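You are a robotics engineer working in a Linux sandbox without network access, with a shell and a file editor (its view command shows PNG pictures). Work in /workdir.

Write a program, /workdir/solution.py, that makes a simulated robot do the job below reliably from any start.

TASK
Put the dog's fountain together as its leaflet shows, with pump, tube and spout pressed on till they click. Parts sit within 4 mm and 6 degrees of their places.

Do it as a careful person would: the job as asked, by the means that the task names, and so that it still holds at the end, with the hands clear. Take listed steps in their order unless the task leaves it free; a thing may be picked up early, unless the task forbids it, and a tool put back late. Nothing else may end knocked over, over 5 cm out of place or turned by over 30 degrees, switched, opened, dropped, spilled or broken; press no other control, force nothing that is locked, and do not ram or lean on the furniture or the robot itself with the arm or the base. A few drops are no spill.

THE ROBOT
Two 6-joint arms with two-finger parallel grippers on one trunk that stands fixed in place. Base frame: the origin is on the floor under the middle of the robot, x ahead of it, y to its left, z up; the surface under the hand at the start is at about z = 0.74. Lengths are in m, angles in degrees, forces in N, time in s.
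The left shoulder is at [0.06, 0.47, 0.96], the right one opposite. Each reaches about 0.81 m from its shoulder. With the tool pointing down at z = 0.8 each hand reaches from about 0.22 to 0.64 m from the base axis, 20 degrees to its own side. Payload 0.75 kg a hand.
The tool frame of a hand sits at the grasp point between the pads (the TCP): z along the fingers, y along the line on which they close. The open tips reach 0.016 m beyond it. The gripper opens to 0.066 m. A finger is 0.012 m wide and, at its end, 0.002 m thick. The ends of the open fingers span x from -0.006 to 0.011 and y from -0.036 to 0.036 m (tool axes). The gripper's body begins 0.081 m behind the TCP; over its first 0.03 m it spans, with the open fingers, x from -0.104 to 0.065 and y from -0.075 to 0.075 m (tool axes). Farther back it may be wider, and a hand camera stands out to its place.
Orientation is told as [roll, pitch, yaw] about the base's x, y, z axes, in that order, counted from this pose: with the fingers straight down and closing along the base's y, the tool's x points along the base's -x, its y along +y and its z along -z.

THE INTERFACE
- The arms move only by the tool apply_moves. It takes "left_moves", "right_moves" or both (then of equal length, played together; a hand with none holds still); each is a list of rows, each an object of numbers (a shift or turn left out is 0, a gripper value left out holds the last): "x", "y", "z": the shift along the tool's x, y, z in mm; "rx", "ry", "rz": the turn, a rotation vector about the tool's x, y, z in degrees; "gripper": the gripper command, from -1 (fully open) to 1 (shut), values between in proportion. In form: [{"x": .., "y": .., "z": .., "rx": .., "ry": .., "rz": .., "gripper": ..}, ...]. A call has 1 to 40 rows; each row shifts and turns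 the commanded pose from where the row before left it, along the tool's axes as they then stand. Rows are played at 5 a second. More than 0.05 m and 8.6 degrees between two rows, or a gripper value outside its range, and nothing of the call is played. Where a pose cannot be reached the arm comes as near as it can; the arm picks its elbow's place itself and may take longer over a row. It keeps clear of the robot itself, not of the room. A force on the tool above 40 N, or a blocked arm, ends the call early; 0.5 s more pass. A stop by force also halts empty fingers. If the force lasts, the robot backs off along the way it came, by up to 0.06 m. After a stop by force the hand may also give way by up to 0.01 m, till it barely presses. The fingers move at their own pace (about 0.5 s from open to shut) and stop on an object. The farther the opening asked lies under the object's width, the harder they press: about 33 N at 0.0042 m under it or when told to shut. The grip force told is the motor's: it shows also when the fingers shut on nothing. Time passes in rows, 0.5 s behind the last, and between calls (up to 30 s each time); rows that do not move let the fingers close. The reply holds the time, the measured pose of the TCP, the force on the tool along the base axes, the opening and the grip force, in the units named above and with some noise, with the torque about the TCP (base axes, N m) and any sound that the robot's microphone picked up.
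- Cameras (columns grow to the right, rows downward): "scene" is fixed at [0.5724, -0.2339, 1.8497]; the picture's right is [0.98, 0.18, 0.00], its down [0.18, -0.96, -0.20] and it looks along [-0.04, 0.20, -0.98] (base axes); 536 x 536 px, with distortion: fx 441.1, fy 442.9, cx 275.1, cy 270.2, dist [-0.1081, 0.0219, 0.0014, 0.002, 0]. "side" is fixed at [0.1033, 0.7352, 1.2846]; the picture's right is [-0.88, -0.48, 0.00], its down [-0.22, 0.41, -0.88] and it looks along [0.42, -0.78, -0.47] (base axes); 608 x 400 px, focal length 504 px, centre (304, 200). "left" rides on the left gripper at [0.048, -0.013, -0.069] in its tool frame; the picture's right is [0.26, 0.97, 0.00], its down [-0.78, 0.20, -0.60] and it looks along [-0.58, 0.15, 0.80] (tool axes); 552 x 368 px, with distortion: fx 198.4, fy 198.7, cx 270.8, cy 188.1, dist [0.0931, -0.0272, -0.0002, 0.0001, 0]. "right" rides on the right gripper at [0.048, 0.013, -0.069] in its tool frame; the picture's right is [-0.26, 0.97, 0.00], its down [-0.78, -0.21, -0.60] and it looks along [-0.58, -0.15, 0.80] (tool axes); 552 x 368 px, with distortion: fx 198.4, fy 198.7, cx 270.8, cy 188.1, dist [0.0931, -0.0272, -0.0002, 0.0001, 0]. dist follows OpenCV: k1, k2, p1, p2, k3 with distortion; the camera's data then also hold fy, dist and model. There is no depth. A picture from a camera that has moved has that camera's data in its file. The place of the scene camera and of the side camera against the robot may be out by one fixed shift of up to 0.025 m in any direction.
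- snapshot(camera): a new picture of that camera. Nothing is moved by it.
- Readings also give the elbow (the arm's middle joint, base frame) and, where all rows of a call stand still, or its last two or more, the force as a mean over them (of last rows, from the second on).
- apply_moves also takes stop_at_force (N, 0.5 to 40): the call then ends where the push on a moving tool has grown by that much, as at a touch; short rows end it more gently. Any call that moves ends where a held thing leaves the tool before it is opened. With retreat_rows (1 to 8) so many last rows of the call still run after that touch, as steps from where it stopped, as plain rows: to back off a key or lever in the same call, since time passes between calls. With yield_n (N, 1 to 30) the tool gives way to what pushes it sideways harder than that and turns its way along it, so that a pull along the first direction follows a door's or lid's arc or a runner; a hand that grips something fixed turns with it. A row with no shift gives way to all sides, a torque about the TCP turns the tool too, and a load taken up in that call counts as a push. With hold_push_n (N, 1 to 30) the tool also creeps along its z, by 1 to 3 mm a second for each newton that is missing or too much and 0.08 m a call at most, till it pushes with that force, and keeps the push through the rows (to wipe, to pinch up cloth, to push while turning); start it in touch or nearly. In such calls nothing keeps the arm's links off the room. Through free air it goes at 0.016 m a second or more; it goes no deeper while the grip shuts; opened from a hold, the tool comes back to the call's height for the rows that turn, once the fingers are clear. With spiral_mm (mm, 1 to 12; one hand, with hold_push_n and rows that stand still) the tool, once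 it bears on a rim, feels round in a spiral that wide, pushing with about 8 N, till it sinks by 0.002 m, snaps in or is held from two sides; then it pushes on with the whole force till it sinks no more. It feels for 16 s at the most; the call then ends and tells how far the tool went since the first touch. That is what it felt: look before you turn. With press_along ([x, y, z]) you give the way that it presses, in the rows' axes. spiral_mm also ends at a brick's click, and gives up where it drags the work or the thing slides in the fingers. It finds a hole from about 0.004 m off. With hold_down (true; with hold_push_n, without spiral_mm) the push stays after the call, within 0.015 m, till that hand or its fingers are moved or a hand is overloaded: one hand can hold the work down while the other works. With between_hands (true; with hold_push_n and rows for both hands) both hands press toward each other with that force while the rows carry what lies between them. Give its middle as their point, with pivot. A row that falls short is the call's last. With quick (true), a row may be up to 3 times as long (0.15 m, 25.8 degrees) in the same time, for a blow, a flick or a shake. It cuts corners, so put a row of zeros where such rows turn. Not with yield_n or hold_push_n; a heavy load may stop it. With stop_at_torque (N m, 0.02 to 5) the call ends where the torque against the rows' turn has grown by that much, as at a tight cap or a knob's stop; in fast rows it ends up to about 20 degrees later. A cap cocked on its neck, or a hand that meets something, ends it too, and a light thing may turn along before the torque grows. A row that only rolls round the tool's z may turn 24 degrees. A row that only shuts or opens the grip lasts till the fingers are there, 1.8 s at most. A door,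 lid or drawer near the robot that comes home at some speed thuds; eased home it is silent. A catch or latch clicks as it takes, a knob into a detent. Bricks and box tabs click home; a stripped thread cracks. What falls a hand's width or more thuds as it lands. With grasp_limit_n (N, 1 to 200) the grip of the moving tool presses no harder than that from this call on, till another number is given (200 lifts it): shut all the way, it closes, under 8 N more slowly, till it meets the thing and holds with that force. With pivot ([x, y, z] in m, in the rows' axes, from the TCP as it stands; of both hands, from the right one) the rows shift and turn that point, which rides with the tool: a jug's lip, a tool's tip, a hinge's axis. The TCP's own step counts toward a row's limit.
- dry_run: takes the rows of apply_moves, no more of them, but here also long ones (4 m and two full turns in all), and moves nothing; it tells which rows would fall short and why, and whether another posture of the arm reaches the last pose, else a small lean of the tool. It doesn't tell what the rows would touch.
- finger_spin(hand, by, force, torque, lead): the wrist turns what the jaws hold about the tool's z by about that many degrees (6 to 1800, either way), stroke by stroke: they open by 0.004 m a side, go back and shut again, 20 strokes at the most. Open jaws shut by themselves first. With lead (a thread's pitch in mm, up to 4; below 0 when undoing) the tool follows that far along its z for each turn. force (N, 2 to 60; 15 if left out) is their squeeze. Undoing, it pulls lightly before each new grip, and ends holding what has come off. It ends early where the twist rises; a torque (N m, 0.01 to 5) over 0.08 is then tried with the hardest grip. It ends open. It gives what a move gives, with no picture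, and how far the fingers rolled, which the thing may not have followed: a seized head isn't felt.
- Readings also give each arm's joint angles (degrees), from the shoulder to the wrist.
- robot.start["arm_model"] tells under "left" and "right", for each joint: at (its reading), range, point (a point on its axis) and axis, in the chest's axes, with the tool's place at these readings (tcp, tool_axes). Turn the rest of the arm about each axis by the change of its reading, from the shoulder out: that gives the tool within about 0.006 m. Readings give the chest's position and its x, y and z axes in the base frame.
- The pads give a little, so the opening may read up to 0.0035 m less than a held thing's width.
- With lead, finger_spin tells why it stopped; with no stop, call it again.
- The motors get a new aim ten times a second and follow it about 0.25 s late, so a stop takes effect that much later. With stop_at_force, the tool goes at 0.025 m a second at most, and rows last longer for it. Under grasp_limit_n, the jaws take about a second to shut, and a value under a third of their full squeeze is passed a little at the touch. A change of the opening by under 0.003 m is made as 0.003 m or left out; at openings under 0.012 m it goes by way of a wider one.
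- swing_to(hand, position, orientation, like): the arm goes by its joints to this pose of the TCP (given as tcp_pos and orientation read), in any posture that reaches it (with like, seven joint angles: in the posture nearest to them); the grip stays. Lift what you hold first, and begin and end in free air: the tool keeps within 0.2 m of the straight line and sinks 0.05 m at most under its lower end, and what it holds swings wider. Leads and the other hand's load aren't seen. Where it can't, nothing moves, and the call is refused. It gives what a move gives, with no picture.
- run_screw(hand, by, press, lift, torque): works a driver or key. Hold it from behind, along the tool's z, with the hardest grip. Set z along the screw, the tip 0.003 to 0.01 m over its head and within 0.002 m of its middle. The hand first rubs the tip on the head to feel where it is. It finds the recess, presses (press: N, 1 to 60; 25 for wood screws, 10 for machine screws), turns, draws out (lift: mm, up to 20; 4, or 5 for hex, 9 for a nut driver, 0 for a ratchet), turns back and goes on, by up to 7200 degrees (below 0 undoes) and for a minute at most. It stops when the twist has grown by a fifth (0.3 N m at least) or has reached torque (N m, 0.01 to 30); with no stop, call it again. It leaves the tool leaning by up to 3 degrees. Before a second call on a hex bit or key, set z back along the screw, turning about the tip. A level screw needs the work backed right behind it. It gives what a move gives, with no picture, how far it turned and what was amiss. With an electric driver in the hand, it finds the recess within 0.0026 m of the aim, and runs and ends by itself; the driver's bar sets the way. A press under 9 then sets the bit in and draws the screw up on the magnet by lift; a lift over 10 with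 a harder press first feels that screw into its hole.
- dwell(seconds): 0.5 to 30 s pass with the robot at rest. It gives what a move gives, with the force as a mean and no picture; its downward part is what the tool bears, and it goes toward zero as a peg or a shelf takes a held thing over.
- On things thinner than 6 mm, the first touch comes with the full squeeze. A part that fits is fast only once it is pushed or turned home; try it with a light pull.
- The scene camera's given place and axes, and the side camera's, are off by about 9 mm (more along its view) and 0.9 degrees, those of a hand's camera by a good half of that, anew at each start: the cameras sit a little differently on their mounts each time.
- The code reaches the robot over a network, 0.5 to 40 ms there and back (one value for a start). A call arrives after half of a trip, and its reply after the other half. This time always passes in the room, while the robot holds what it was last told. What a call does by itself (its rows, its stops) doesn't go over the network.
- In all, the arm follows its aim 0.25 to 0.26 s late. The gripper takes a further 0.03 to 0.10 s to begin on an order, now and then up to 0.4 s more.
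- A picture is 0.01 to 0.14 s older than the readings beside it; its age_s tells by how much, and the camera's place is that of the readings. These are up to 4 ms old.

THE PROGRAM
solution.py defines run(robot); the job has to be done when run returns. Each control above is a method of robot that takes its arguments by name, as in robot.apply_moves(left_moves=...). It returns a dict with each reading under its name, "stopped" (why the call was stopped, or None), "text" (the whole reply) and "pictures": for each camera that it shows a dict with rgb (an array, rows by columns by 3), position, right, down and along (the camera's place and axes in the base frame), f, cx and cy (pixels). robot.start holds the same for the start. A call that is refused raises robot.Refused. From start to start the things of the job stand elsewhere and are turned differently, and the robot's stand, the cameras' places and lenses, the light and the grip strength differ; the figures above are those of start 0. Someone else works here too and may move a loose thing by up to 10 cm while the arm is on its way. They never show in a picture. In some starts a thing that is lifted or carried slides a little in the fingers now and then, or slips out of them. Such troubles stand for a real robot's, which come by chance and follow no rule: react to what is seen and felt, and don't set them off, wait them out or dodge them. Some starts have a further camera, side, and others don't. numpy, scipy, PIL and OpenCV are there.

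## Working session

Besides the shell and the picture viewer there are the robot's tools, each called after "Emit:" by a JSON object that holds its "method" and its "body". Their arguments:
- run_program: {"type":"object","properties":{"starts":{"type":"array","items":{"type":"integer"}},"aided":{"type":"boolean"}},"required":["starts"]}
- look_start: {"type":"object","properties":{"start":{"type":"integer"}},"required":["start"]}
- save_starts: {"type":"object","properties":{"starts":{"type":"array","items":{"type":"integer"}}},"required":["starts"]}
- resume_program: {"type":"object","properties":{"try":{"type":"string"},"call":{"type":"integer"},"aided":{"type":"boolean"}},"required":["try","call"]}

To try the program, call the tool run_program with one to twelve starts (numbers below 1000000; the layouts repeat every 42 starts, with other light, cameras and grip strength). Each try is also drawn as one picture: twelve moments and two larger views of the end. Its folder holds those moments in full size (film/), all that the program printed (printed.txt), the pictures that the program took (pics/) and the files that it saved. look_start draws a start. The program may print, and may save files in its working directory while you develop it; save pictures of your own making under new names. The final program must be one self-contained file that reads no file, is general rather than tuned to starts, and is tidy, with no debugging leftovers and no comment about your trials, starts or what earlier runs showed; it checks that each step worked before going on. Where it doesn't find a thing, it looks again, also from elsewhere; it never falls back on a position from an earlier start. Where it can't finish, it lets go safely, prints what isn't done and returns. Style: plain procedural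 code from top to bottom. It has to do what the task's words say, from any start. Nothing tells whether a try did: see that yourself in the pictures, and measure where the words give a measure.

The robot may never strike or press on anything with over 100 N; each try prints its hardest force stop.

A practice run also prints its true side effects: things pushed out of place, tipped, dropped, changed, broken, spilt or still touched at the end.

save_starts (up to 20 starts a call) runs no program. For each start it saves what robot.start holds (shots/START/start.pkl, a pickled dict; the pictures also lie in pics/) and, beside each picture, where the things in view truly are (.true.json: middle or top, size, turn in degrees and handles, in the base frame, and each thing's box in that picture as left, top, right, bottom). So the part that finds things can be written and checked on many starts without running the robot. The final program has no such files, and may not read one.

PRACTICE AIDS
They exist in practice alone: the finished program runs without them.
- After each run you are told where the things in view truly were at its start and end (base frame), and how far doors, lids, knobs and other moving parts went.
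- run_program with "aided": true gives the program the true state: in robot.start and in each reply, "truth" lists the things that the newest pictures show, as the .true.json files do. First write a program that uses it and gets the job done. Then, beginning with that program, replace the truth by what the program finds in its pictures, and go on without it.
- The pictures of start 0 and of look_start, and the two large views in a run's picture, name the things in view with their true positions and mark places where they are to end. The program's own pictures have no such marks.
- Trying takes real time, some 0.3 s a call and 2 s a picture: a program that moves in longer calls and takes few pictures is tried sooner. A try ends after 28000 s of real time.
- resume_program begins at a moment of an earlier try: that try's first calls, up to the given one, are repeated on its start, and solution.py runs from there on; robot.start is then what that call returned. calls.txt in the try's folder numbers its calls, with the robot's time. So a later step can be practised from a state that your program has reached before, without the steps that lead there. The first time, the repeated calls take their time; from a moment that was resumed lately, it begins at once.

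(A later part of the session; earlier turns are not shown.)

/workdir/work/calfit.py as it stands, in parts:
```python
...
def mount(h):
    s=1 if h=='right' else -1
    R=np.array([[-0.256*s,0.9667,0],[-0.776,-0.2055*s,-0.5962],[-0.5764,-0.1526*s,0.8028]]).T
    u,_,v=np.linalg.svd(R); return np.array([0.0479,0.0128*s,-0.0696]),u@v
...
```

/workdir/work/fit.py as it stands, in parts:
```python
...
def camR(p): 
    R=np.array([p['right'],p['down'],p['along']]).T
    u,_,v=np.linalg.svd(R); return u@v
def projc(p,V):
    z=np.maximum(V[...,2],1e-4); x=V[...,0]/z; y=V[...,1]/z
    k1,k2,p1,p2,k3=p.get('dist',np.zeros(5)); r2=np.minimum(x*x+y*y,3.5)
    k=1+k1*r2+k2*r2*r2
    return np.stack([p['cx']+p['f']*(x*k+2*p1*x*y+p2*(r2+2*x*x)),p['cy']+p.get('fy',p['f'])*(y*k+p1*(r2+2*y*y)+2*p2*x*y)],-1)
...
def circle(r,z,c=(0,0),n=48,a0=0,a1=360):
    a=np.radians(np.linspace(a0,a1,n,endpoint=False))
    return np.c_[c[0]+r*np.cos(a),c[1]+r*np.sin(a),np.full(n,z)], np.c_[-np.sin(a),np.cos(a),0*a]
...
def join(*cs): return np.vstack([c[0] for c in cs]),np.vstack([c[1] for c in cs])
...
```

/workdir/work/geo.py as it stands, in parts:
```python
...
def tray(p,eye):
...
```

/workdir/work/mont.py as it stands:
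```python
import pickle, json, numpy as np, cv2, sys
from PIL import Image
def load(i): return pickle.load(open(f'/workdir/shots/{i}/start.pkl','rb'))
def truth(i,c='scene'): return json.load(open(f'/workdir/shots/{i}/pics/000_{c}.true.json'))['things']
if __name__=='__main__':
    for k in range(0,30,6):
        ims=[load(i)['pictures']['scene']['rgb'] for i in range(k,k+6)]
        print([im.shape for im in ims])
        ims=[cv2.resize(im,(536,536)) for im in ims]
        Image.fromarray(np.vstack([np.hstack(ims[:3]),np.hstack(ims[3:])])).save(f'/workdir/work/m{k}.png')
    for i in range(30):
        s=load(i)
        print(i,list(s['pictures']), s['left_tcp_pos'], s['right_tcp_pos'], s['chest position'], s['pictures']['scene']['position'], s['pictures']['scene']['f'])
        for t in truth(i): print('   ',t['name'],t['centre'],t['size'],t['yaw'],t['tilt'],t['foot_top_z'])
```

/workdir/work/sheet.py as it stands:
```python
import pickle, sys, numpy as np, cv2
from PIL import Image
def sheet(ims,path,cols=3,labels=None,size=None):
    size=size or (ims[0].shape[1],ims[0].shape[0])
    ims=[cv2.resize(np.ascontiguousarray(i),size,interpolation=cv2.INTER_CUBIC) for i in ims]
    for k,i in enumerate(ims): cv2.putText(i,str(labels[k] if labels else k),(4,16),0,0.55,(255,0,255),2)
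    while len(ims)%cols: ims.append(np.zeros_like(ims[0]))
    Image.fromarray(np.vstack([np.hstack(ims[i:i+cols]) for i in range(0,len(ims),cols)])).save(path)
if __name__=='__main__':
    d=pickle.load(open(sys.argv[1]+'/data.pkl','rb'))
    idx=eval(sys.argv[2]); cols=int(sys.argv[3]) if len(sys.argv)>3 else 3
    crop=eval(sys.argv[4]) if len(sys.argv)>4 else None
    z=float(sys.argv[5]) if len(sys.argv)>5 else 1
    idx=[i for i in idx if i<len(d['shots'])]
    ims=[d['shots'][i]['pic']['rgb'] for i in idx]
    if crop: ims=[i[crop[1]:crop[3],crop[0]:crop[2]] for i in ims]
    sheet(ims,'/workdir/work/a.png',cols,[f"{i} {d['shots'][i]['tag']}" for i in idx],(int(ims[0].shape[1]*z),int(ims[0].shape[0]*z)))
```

View /workdir/work/a.png

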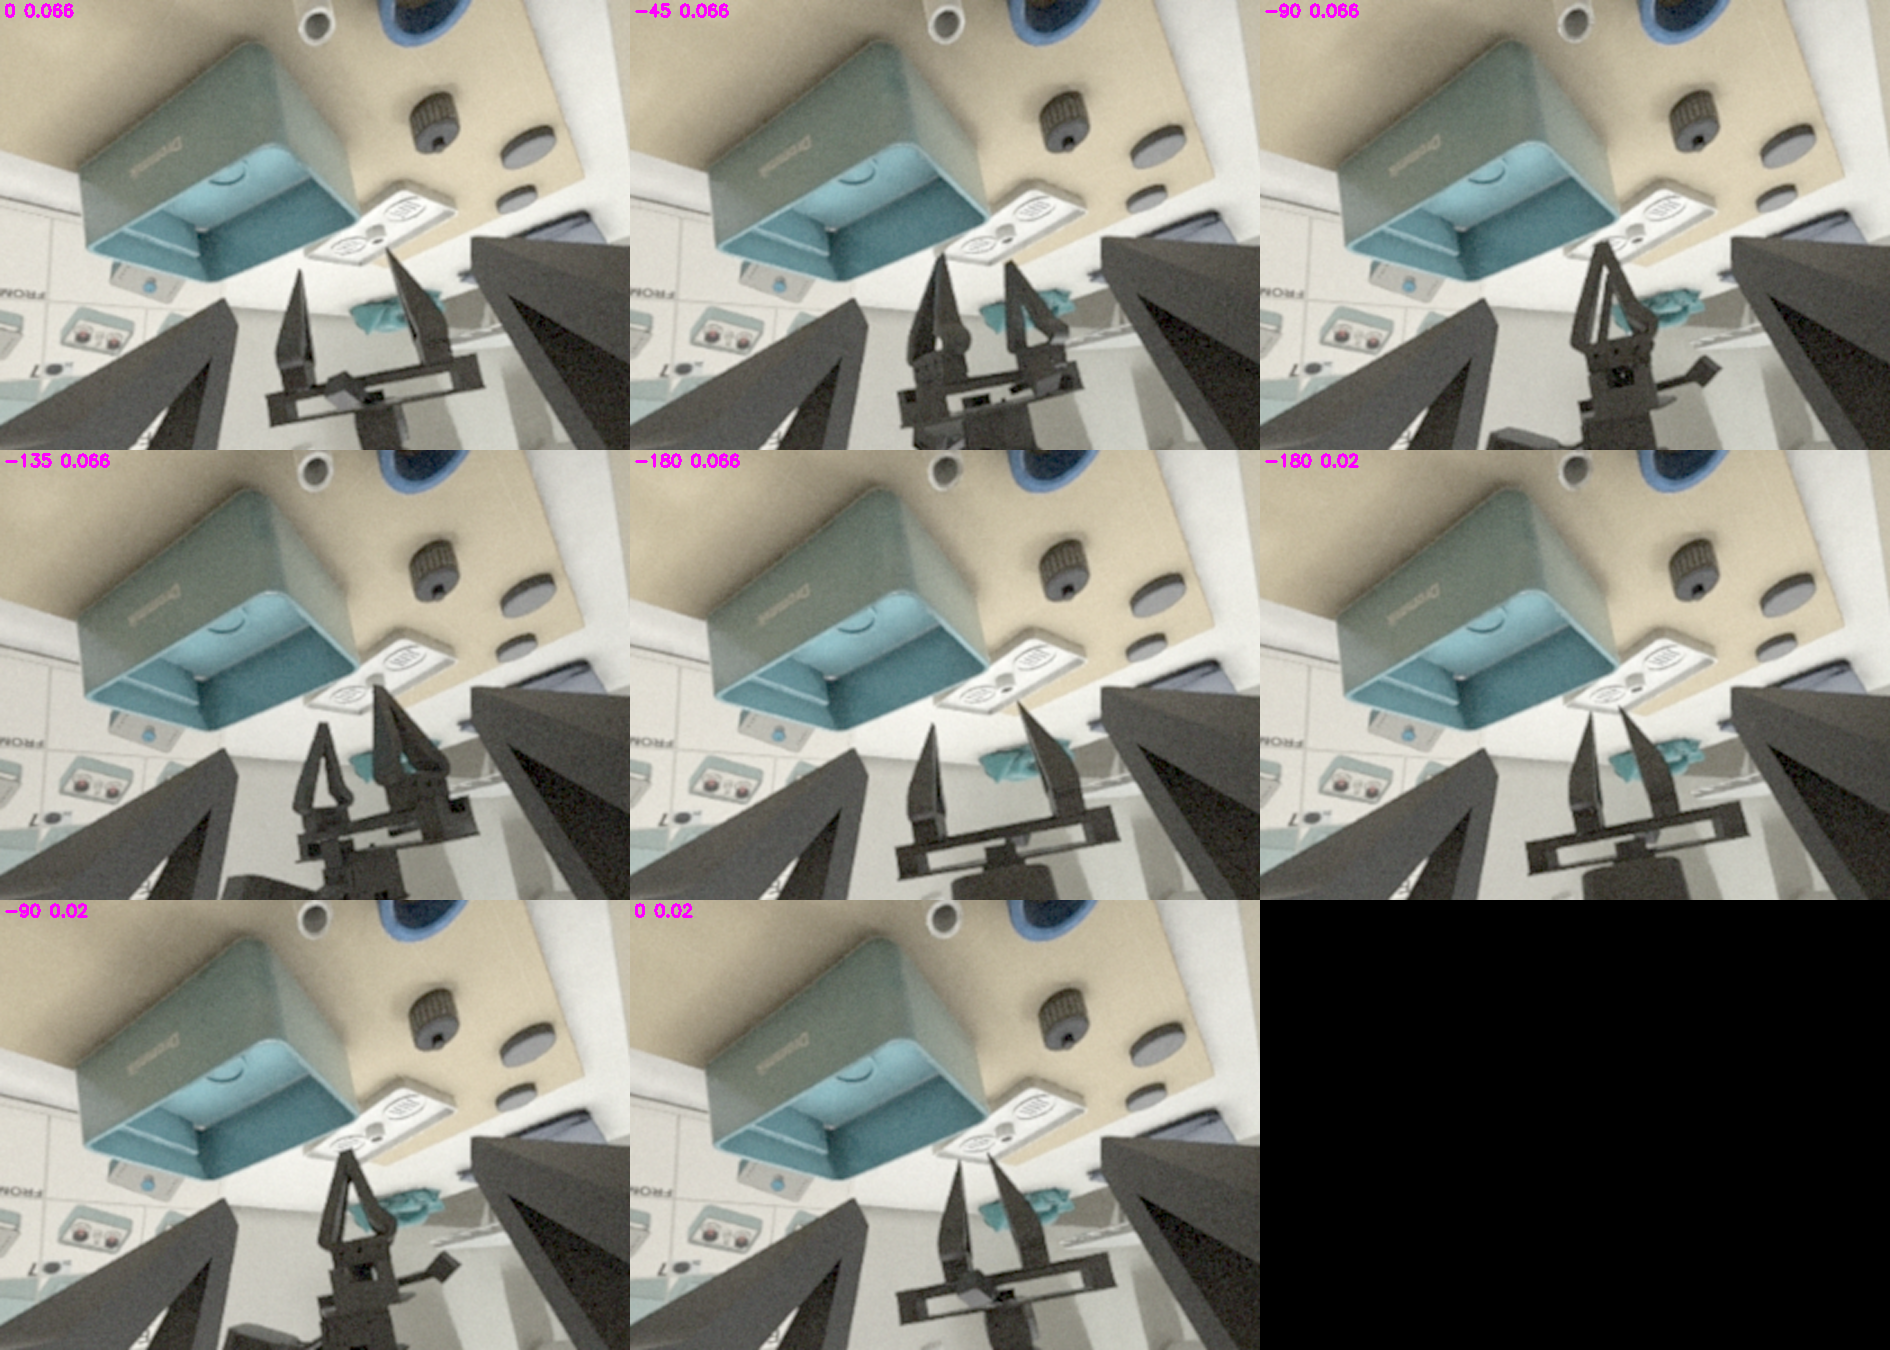

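```bash
cd /workdir; cat > work/t.py <<'EOF'
import sys; sys.path.insert(0,'/workdir/work')
from fit import *
from calfit import mount
d=pickle.load(open('runs/022_start11/data.pkl','rb'))
mp,mR=mount('right'); mp=mp+np.array([2,-4.9,-2.4])*1e-3
ims=[]
for k,ax in ((0,1),(2,0),(4,1)):
    s=d['shots'][k]; TR=s['true']['right']; TL=s['true']['left']
    C=TR[:3,:3]@mp+TR[:3,3]; Rc=TR[:3,:3]@mR
    print((TL[:3,:3].T@(C-TL[:3,3]))*1000)
    u,z=np.meshgrid(np.arange(-110,90,1/3),np.arange(-150,30,1/3))
    X=np.zeros(u.shape+(3,)); X[...,ax]=u*1e-3; X[...,2]=z*1e-3
    uv=projc(s['pic'],(X@TL[:3,:3].T+TL[:3,3]-C)@Rc).astype(np.float32)
    im=cv2.remap((255*(s['pic']['rgb']/255.)**0.5).astype(np.uint8),uv[...,0],uv[...,1],cv2.INTER_CUBIC)
    for a in range(-110,90,10):
        for b in range(-150,30,10): cv2.circle(im,((a+110)*3,(b+150)*3),3 if a==0 or b==0 else (2 if a%50==0 or b%50==0 else 1),(255,0,0),-1)
    ims.append(im)
sheet(ims,'work/a.png',3)
EOF
python3 work/t.py
```

```text
[265.5429   8.6901 -86.9926]
[   9.3932 -263.3587  -86.7113]
[-262.991    -8.8029  -83.7745]
```

View /workdir/work/a.png

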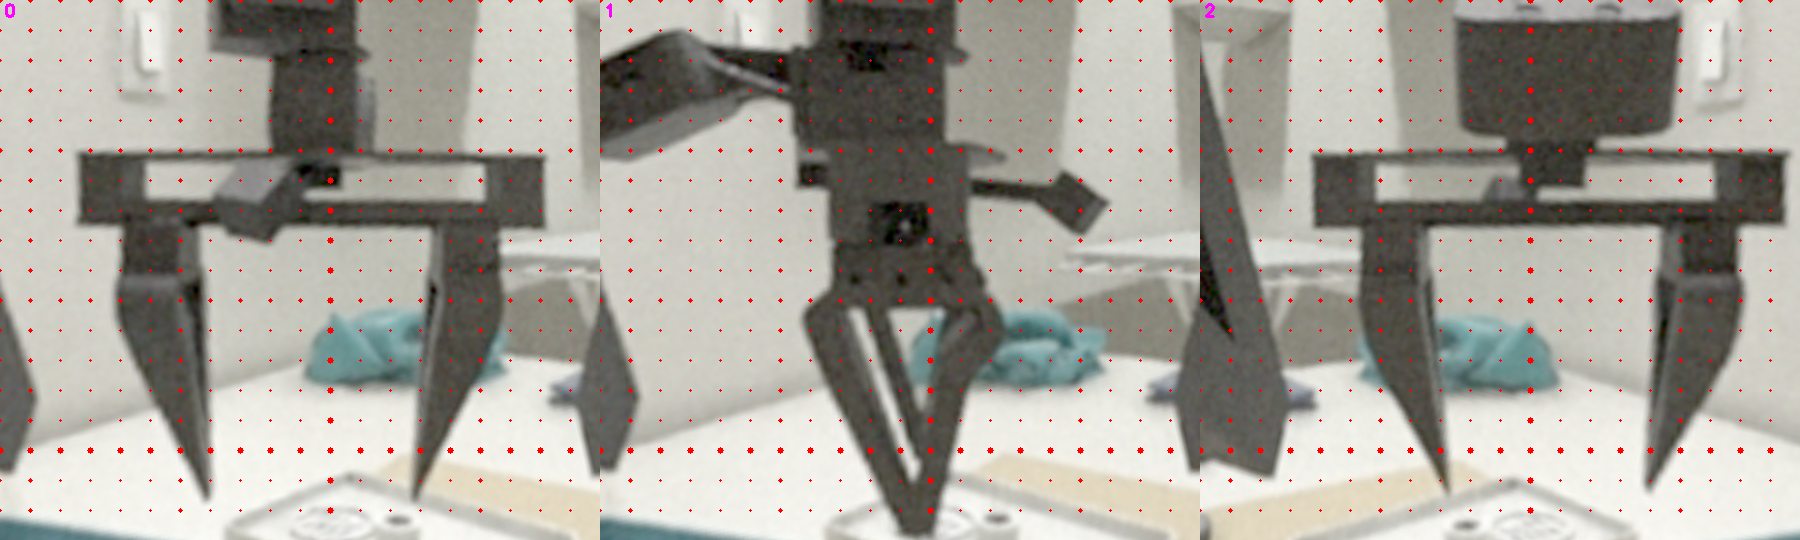

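```bash
cd /workdir
cat > work/t.py <<'EOF'
import sys; sys.path.insert(0,'/workdir/work')
from fit import *
from calfit import mount
M={(10,'right'):(-0.6,-2.7,-0.2),(10,'left'):(-0.2,-2.1,0.8),(11,'right'):(2,-4.9,-2.4),(11,'left'):(7,4.4,-5.2)}
S=[(16,-3.5,7.5,0,2),(-13,-12,11,1.5,17),(-40,-23,21,3,27),(-50,-27,25,3.5,27),(-58,-24,22,4,26)]
ims=[]
for n in (10,11):
    d=pickle.load(open(f'runs/007_start{n}/data.pkl','rb'))
    print([(i,s['tag'],s['cam'][0],s['r'][s['cam']+'_gripper_width']) for i,s in enumerate(d['shots']) if s['cam']!='scene' and s['tag'] not in('plate','tray')])
    for h in ('right','left'):
      for s in [s for s in d['shots'] if s['cam']==h and s['tag'] not in('plate','tray')][0:3:2]:
        mp,mR=mount(h); mp=mp+np.array(M[n,h])*1e-3; w=s['r'][h+'_gripper_width']
        im=cv2.resize((255*(s['pic']['rgb']/255.)**0.45).astype(np.uint8),None,fx=2,fy=2,interpolation=cv2.INTER_CUBIC)
        for sg in (-1,1):
            C=np.array([[[x,sg*(w*500+y),z] for x,y in ((x0,y0),(x1,y0),(x1,y1),(x0,y1))] for z,x0,x1,y0,y1 in S])*1e-3
            L=[(C[i,j],C[i,(j+1)%4]) for i in range(len(S)) for j in range(4)]+[(C[i,j],C[i+1,j]) for i in range(len(S)-1) for j in range(4)]
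            for a,b in L:
                uv=(projc(s['pic'],(np.linspace(a,b,8)-mp)@mR)+.5)*2-.5
                cv2.polylines(im,[(uv*16).astype(np.int32)],False,(255,0,0),1,cv2.LINE_AA,4)
        ims.append(im[200:])
sheet(ims[:2]+ims[4:],'work/a.png',2,size=(920,447))
EOF
python3 work/t.py
```

```text
[(30, 'fingers', 'r', 0.0501), (31, 'fingers', 'r', 0.033), (32, 'fingers', 'r', 0.017), (33, 'fingers', 'r', 0.0), (34, 'fingers', 'r', 0.066), (65, 'fingers', 'l', 0.0501), (66, 'fingers', 'l', 0.033), (67, 'fingers', 'l', 0.017), (68, 'fingers', 'l', 0.0), (69, 'fingers', 'l', 0.0657)]
[(30, 'fingers', 'r', 0.0499), (31, 'fingers', 'r', 0.033), (32, 'fingers', 'r', 0.0169), (33, 'fingers', 'r', 0.0), (34, 'fingers', 'r', 0.0655), (65, 'fingers', 'l', 0.0499), (66, 'fingers', 'l', 0.033), (67, 'fingers', 'l', 0.0169), (68, 'fingers', 'l', 0.0), (69, 'fingers', 'l', 0.0658)]
```

View /workdir/work/a.png

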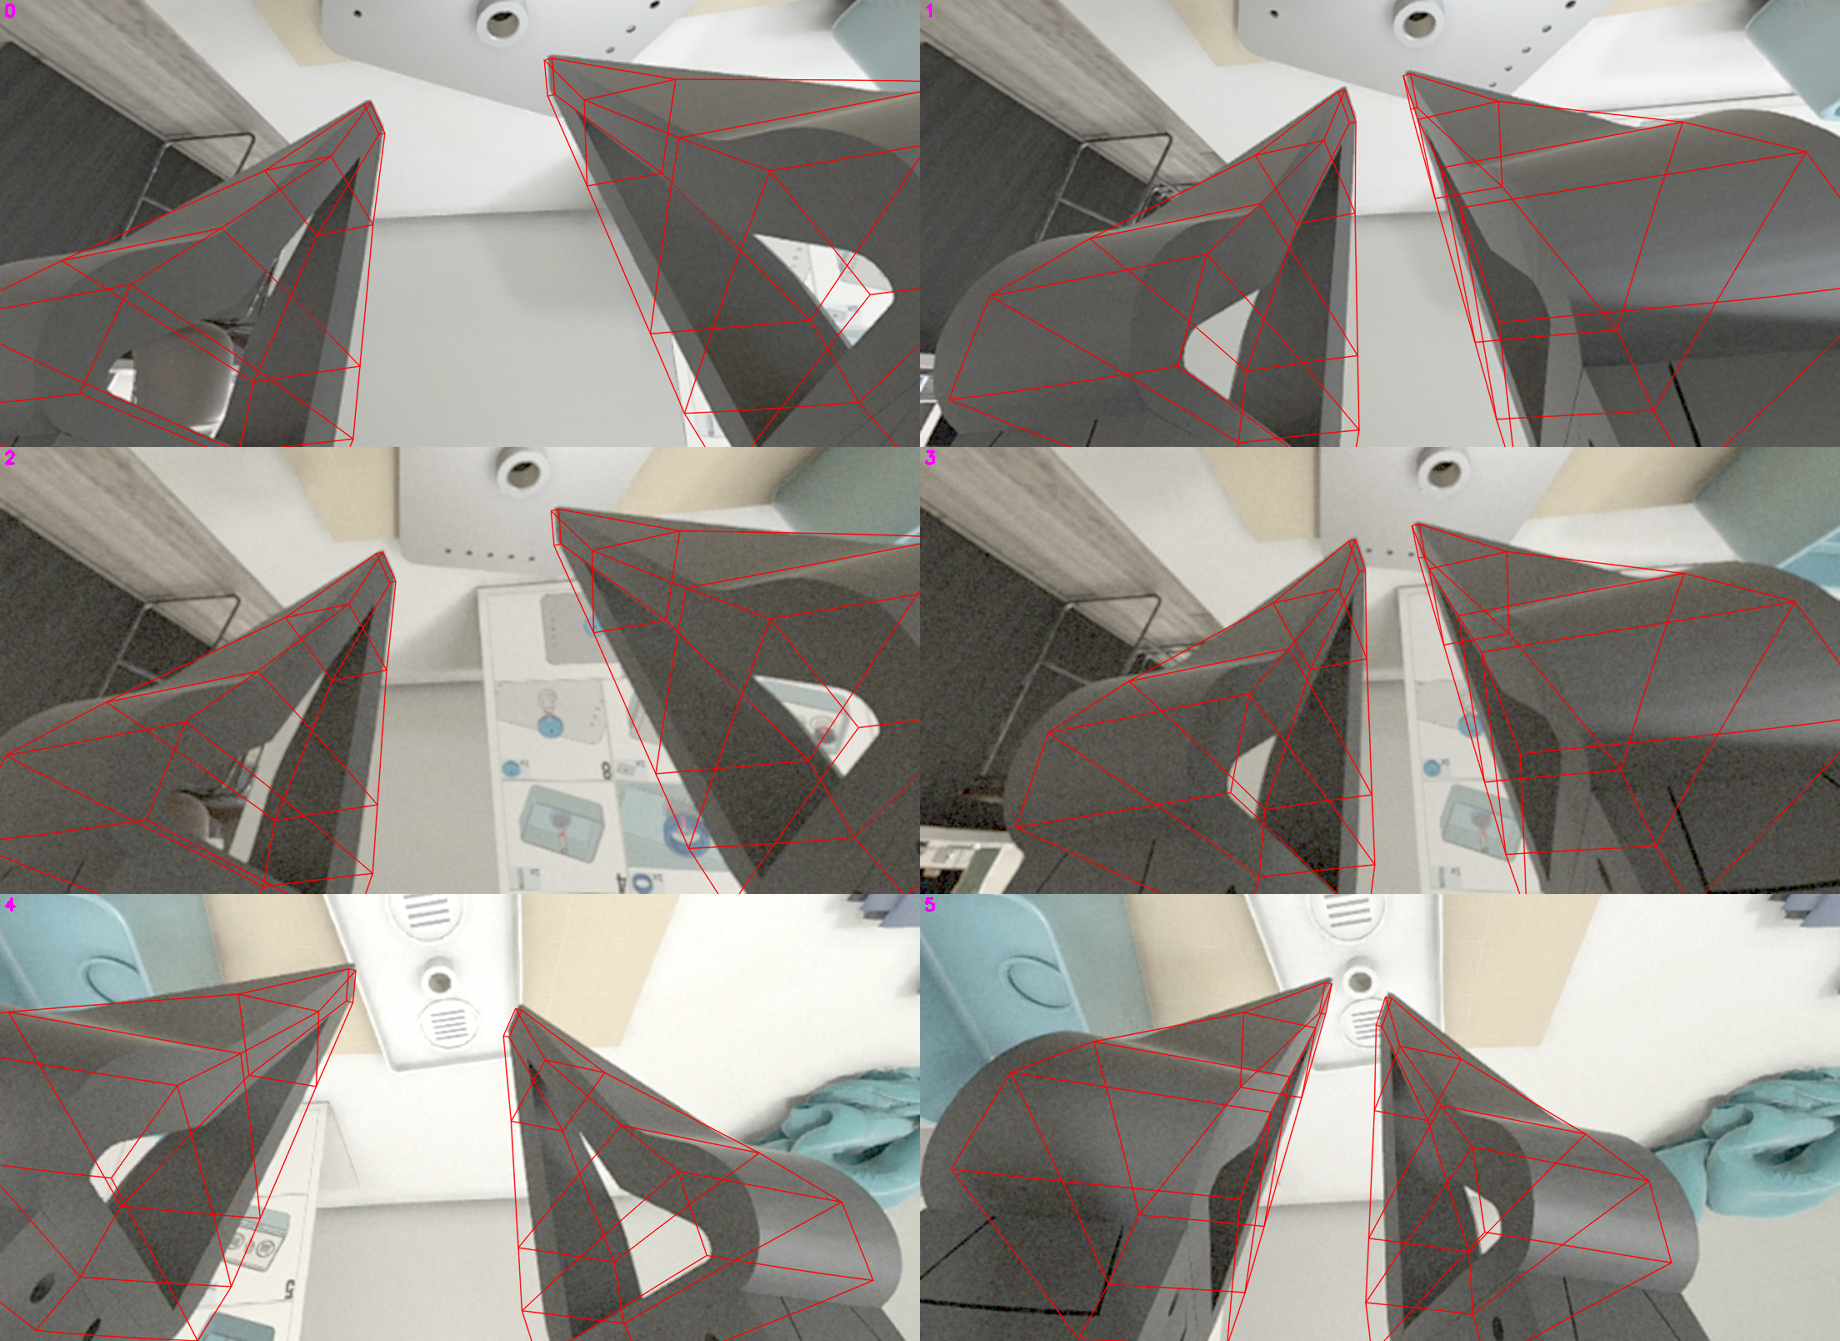

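```bash
cd /workdir; cat > work/t.py <<'EOF'
import sys; sys.path.insert(0,'/workdir/work')
from fit import *
from mont import load
ims=[]
for i in (1,2,6,7,9,13,16,17,19,22,25,28):
    p=load(i)['pictures']['scene']
    y,x=np.meshgrid(np.arange(0.55,-0.7,-0.002),np.arange(0.78,0.2,-0.002))
    uv=projc(p,(np.stack([x,y,0*x+0.76],-1)-p['position'])@camR(p)).astype(np.float32)
    ims.append(cv2.remap(p['rgb'],uv[...,0],uv[...,1],cv2.INTER_CUBIC))
sheet(ims,'work/a.png',3,(1,2,6,7,9,13,16,17,19,22,25,28))
EOF
python3 work/t.py
```

```text
(no output)
```

View /workdir/work/a.png

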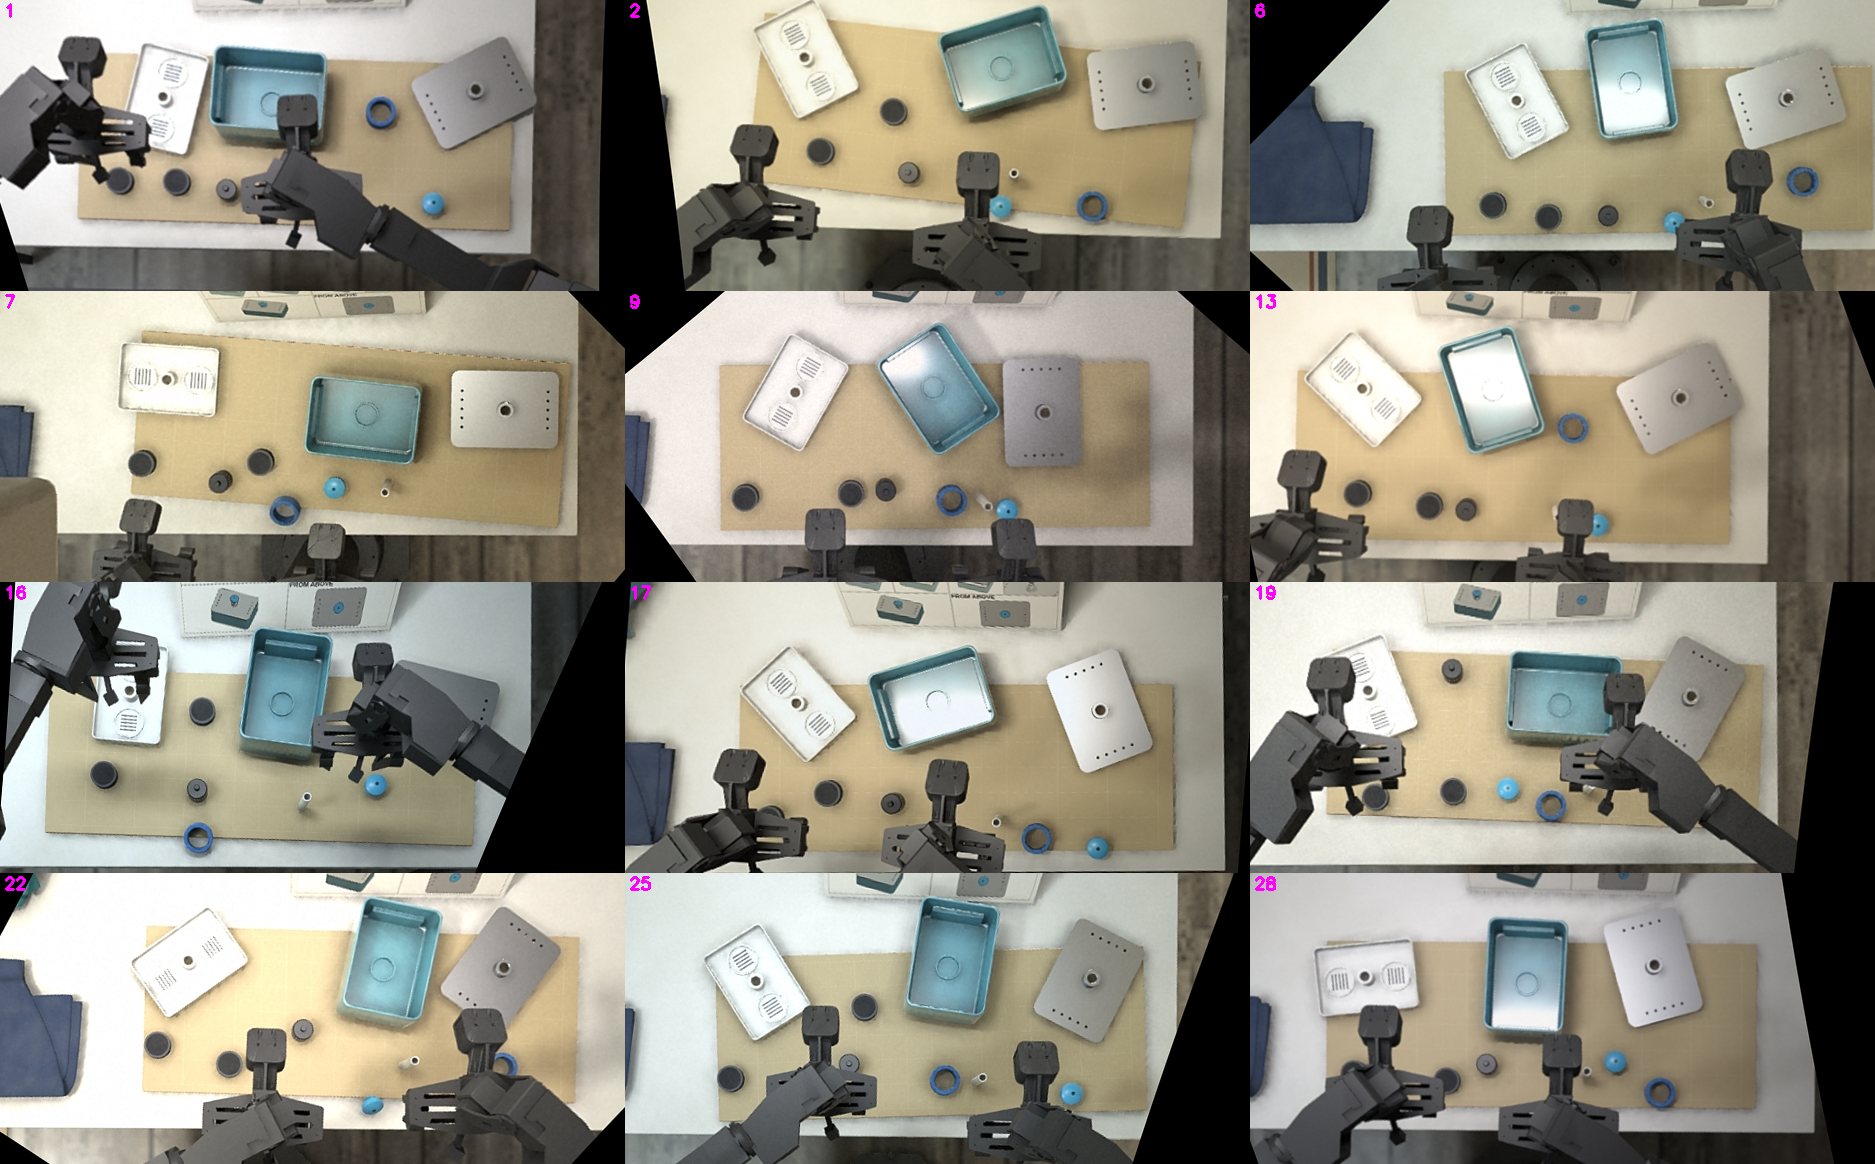

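```bash
cd /workdir
python3 - <<'EOF'
import sys,pickle; sys.path.insert(0,'/workdir/work')
from mont import *
s=load(0); 
for j in s['arm_model']['left']['joints'] if 'joints' in s['arm_model']['left'] else s['arm_model']['left']: print(j)
print({k:(v if k!='rgb' else v.shape) for k,v in s['pictures']['left'].items()})
import glob
for f in sorted(glob.glob('runs/*/data.pkl')):
    d=pickle.load(open(f,'rb'))
    if isinstance(d,dict) and 'shots' in d: print(f,' '.join(f"{i}{s['cam'][0]}:{s['tag']}" for i,s in enumerate(d['shots']))[:420], 'true' in d['shots'][0] if d['shots'] else '')
EOF
```

```text
at
range
point
axis
slides
tcp
tool_axes
{'position': array([0.2883, 0.1007, 1.1036]), 'right': array([-0.2524,  0.9675,  0.0202]), 'down': array([0.7845, 0.1924, 0.5895]), 'along': array([ 0.5664,  0.1646, -0.8075]), 'f': 198.4, 'cx': 270.8, 'cy': 188.1, 'fy': 198.7, 'dist': array([ 0.0931, -0.0272, -0.0002,  0.0001,  0.    ]), 'model': 'radial', 'age_s': 0.024, 'rgb': (368, 552, 3)}
runs/005_start0/data.pkl 0r:tube 1r:tube 2r:tube 3r:ring 4r:ring 5r:ring 6r:cap 7r:cap 8r:cap 9r:plate 10r:plate 11r:plate 12r:basin 13r:basin 14r:basin 15r:basin 16l:pump 17l:pump 18l:pump 19l:carbon 20l:carbon 21l:carbon 22l:tray 23l:tray 24l:tray 25l:tray 26l:tray 27l:leaflet 28s: 29s: False
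runs/006_start11/data.pkl 0s: 1s: 2l:basin 3l:basin 4l:tray 5l:tray 6l:tray 7l:tray 8l:tray 9l:tray 10l:tray 11l:tray 12l:pump 13l:pump 14l:pump 15l:pump 16l:pump 17l:carbon 18l:carbon 19l:carbon 20l:carbon 21l:carbon 22r:plate 23r:plate 24r:plate 25r:plate 26r:plate 27r:plate 28r:plate 29r:plate 30r:ring 31r:ring 32r:ring 33r:ring 34r:ring 35r:cap 36r:cap 37r:cap 38r:cap 39r:cap 40r:tube 41r:tube 42r:tube 43r:tube 44r:tube 45r:basin 46r:basi False
runs/006_start3/data.pkl 0s: 1s: 2l:basin 3l:basin 4l:basin 5l:basin 6l:basin 7l:basin 8l:basin 9l:tray 10l:tray 11l:tray 12l:tray 13l:tray 14l:tray 15l:tray 16l:tray 17l:pump 18l:pump 19l:pump 20l:pump 21l:pump 22l:carbon 23l:carbon 24l:carbon 25l:carbon 26l:carbon 27r:plate 28r:plate 29r:plate 30r:plate 31r:plate 32r:plate 33r:plate 34r:ring 35r:ring 36r:ring 37r:ring 38r:ring 39r:cap 40r:cap 41r:cap 42r:cap 43r:cap 44r:tube 45r:tube 46r:t False
runs/007_start10/data.pkl 0r:plate 1r:plate 2r:plate 3r:plate 4r:plate 5r:plate 6r:plate 7r:plate 8r:plate 9r:plate 10r:plate 11r:plate 12r:plate 13r:plate 14r:plate 15r:plate 16r:plate 17r:plate 18r:plate 19r:plate 20r:plate 21r:plate 22r:plate 23r:plate 24r:plate 25r:plate 26r:plate 27r:plate 28r:plate 29r:plate 30r:fingers 31r:fingers 32r:fingers 33r:fingers 34r:fingers 35l:tray 36l:tray 37l:tray 38l:tray 39l:tray 40l:tray 41l:tray 42l:tra False
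runs/007_start11/data.pkl 0r:plate 1r:plate 2r:plate 3r:plate 4r:plate 5r:plate 6r:plate 7r:plate 8r:plate 9r:plate 10r:plate 11r:plate 12r:plate 13r:plate 14r:plate 15r:plate 16r:plate 17r:plate 18r:plate 19r:plate 20r:plate 21r:plate 22r:plate 23r:plate 24r:plate 25r:plate 26r:plate 27r:plate 28r:plate 29r:plate 30r:fingers 31r:fingers 32r:fingers 33r:fingers 34r:fingers 35l:tray 36l:tray 37l:tray 38l:tray 39l:tray 40l:tray 41l:tray 42l:tra False
runs/008_start10/data.pkl 0s: 1r:cap 2r:cap 3l:cap 4l:cap 5l:cap 6r:cap 7s: 8r:tube 9r:tube 10l:tube 11l:tube 12l:tube 13r:tube 14s: 15r:ring 16r:ring 17l:ring 18l:ring 19l:ring 20r:ring 21s: 22l:pump 23l:pump 24r:pump 25r:pump 26r:pump 27l:pump 28s: 29l:carbon 30l:carbon 31r:carbon 32r:carbon 33r:carbon 34l:carbon True
runs/013_start11/data.pkl 0s: 1l:pump 2l:pump 3l:pump 4l:pump 5l:pump 6l:ring 7l:ring 8l:ring 9l:ring 10l:ring True
runs/014_start11/data.pkl 0s: 1l:pump 2l:pump 3l:pump 4l:pump 5l:pump 6l:ring True
runs/015_start11/data.pkl 0s: 1l:pump 2l:pump 3l:pump 4l:pump 5l:pump True
runs/016_start11/data.pkl 0s: 1l: 2l: 3l: 4l: True
runs/017_start11/data.pkl 0s: 1l:pump 2l:pump 3l:pump 4l:pump 5l:pump 6l:ring 7l:ring 8l:ring 9l:ring 10l:ring 11l:tube 12l:tube 13l:tube 14l:tube 15l:tube True
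runs/019_start11/data.pkl 0s: 1l:pump 2l:pump 3l:pump 4l:pump 5l:pump 6l:ring 7l:ring 8l:ring 9l:ring 10l:ring 11l:tube 12l:tube 13l:tube True
runs/020_start11/data.pkl 0s: 1l:basin 2l:basin 3l:basin 4l:basin True
runs/021_start11/data.pkl 0s: 1l:pump 2l:pump 3l:pump 4l:basin 5l:basin 6l:basin 7l:basin 8l:pump 9l:pump 10l:ring 11l:ring 12l:ring 13l:ring 14l:tube 15l:tube 16l:tube 17l:tube 18l:tube 19l:tray 20l:tray 21l:tray 22l:tray 23l:carbon 24l:carbon 25l:carbon 26l:carbon True
runs/022_start11/data.pkl 0r:0 0.066 1r:-45 0.066 2r:-90 0.066 3r:-135 0.066 4r:-180 0.066 5r:-180 0.02 6r:-90 0.02 7r:0 0.02 True
```

```bash
cd /workdir; cat > work/t.py <<'EOF'
import sys; sys.path.insert(0,'/workdir/work')
from fit import *
from mont import load
print(load(0)['arm_model']['left']['range'])
ims=[]
def crop(f,i,name,k=0):
    s=pickle.load(open(f'runs/{f}/data.pkl','rb'))['shots'][i]; p=s['pic']
    t=min([t for t in s['truth'] if name in t['name']],key=lambda t:np.linalg.norm(np.array(t['centre'])-p['position']))
    V=(np.array(t['centre'])-p['position'])@camR(p); u,v=projc(p,V); r=int(200*(max(t['size'])*.6+.02)/np.linalg.norm(V))
    im=cv2.getRectSubPix(p['rgb'],(2*r,2*r),(float(u),float(v)))
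    ims.append((255*(im/255.)**0.7).astype(np.uint8))
for n,ii in (('pump',(17,19,20,21)),('carbon',(22,24,25,26)),('ring',(34,36,37,38)),('cap',(39,41,42,43)),('tube',(44,46,47,48))):
    for i in ii: crop('006_start3',i,n)
for i,n in ((3,'cap'),(4,'cap'),(5,'cap'),(24,'pump')): crop('008_start10',i,n)
sheet(ims,'work/a.png',8,size=(235,235))
EOF
python3 work/t.py
```

```text
[[-175.0, 175.0], [-104.0, 70.0], [0.0, 0.0], [2.0, 178.0], [-175.0, 175.0], [-105.0, 126.0], [-175.0, 175.0]]
```

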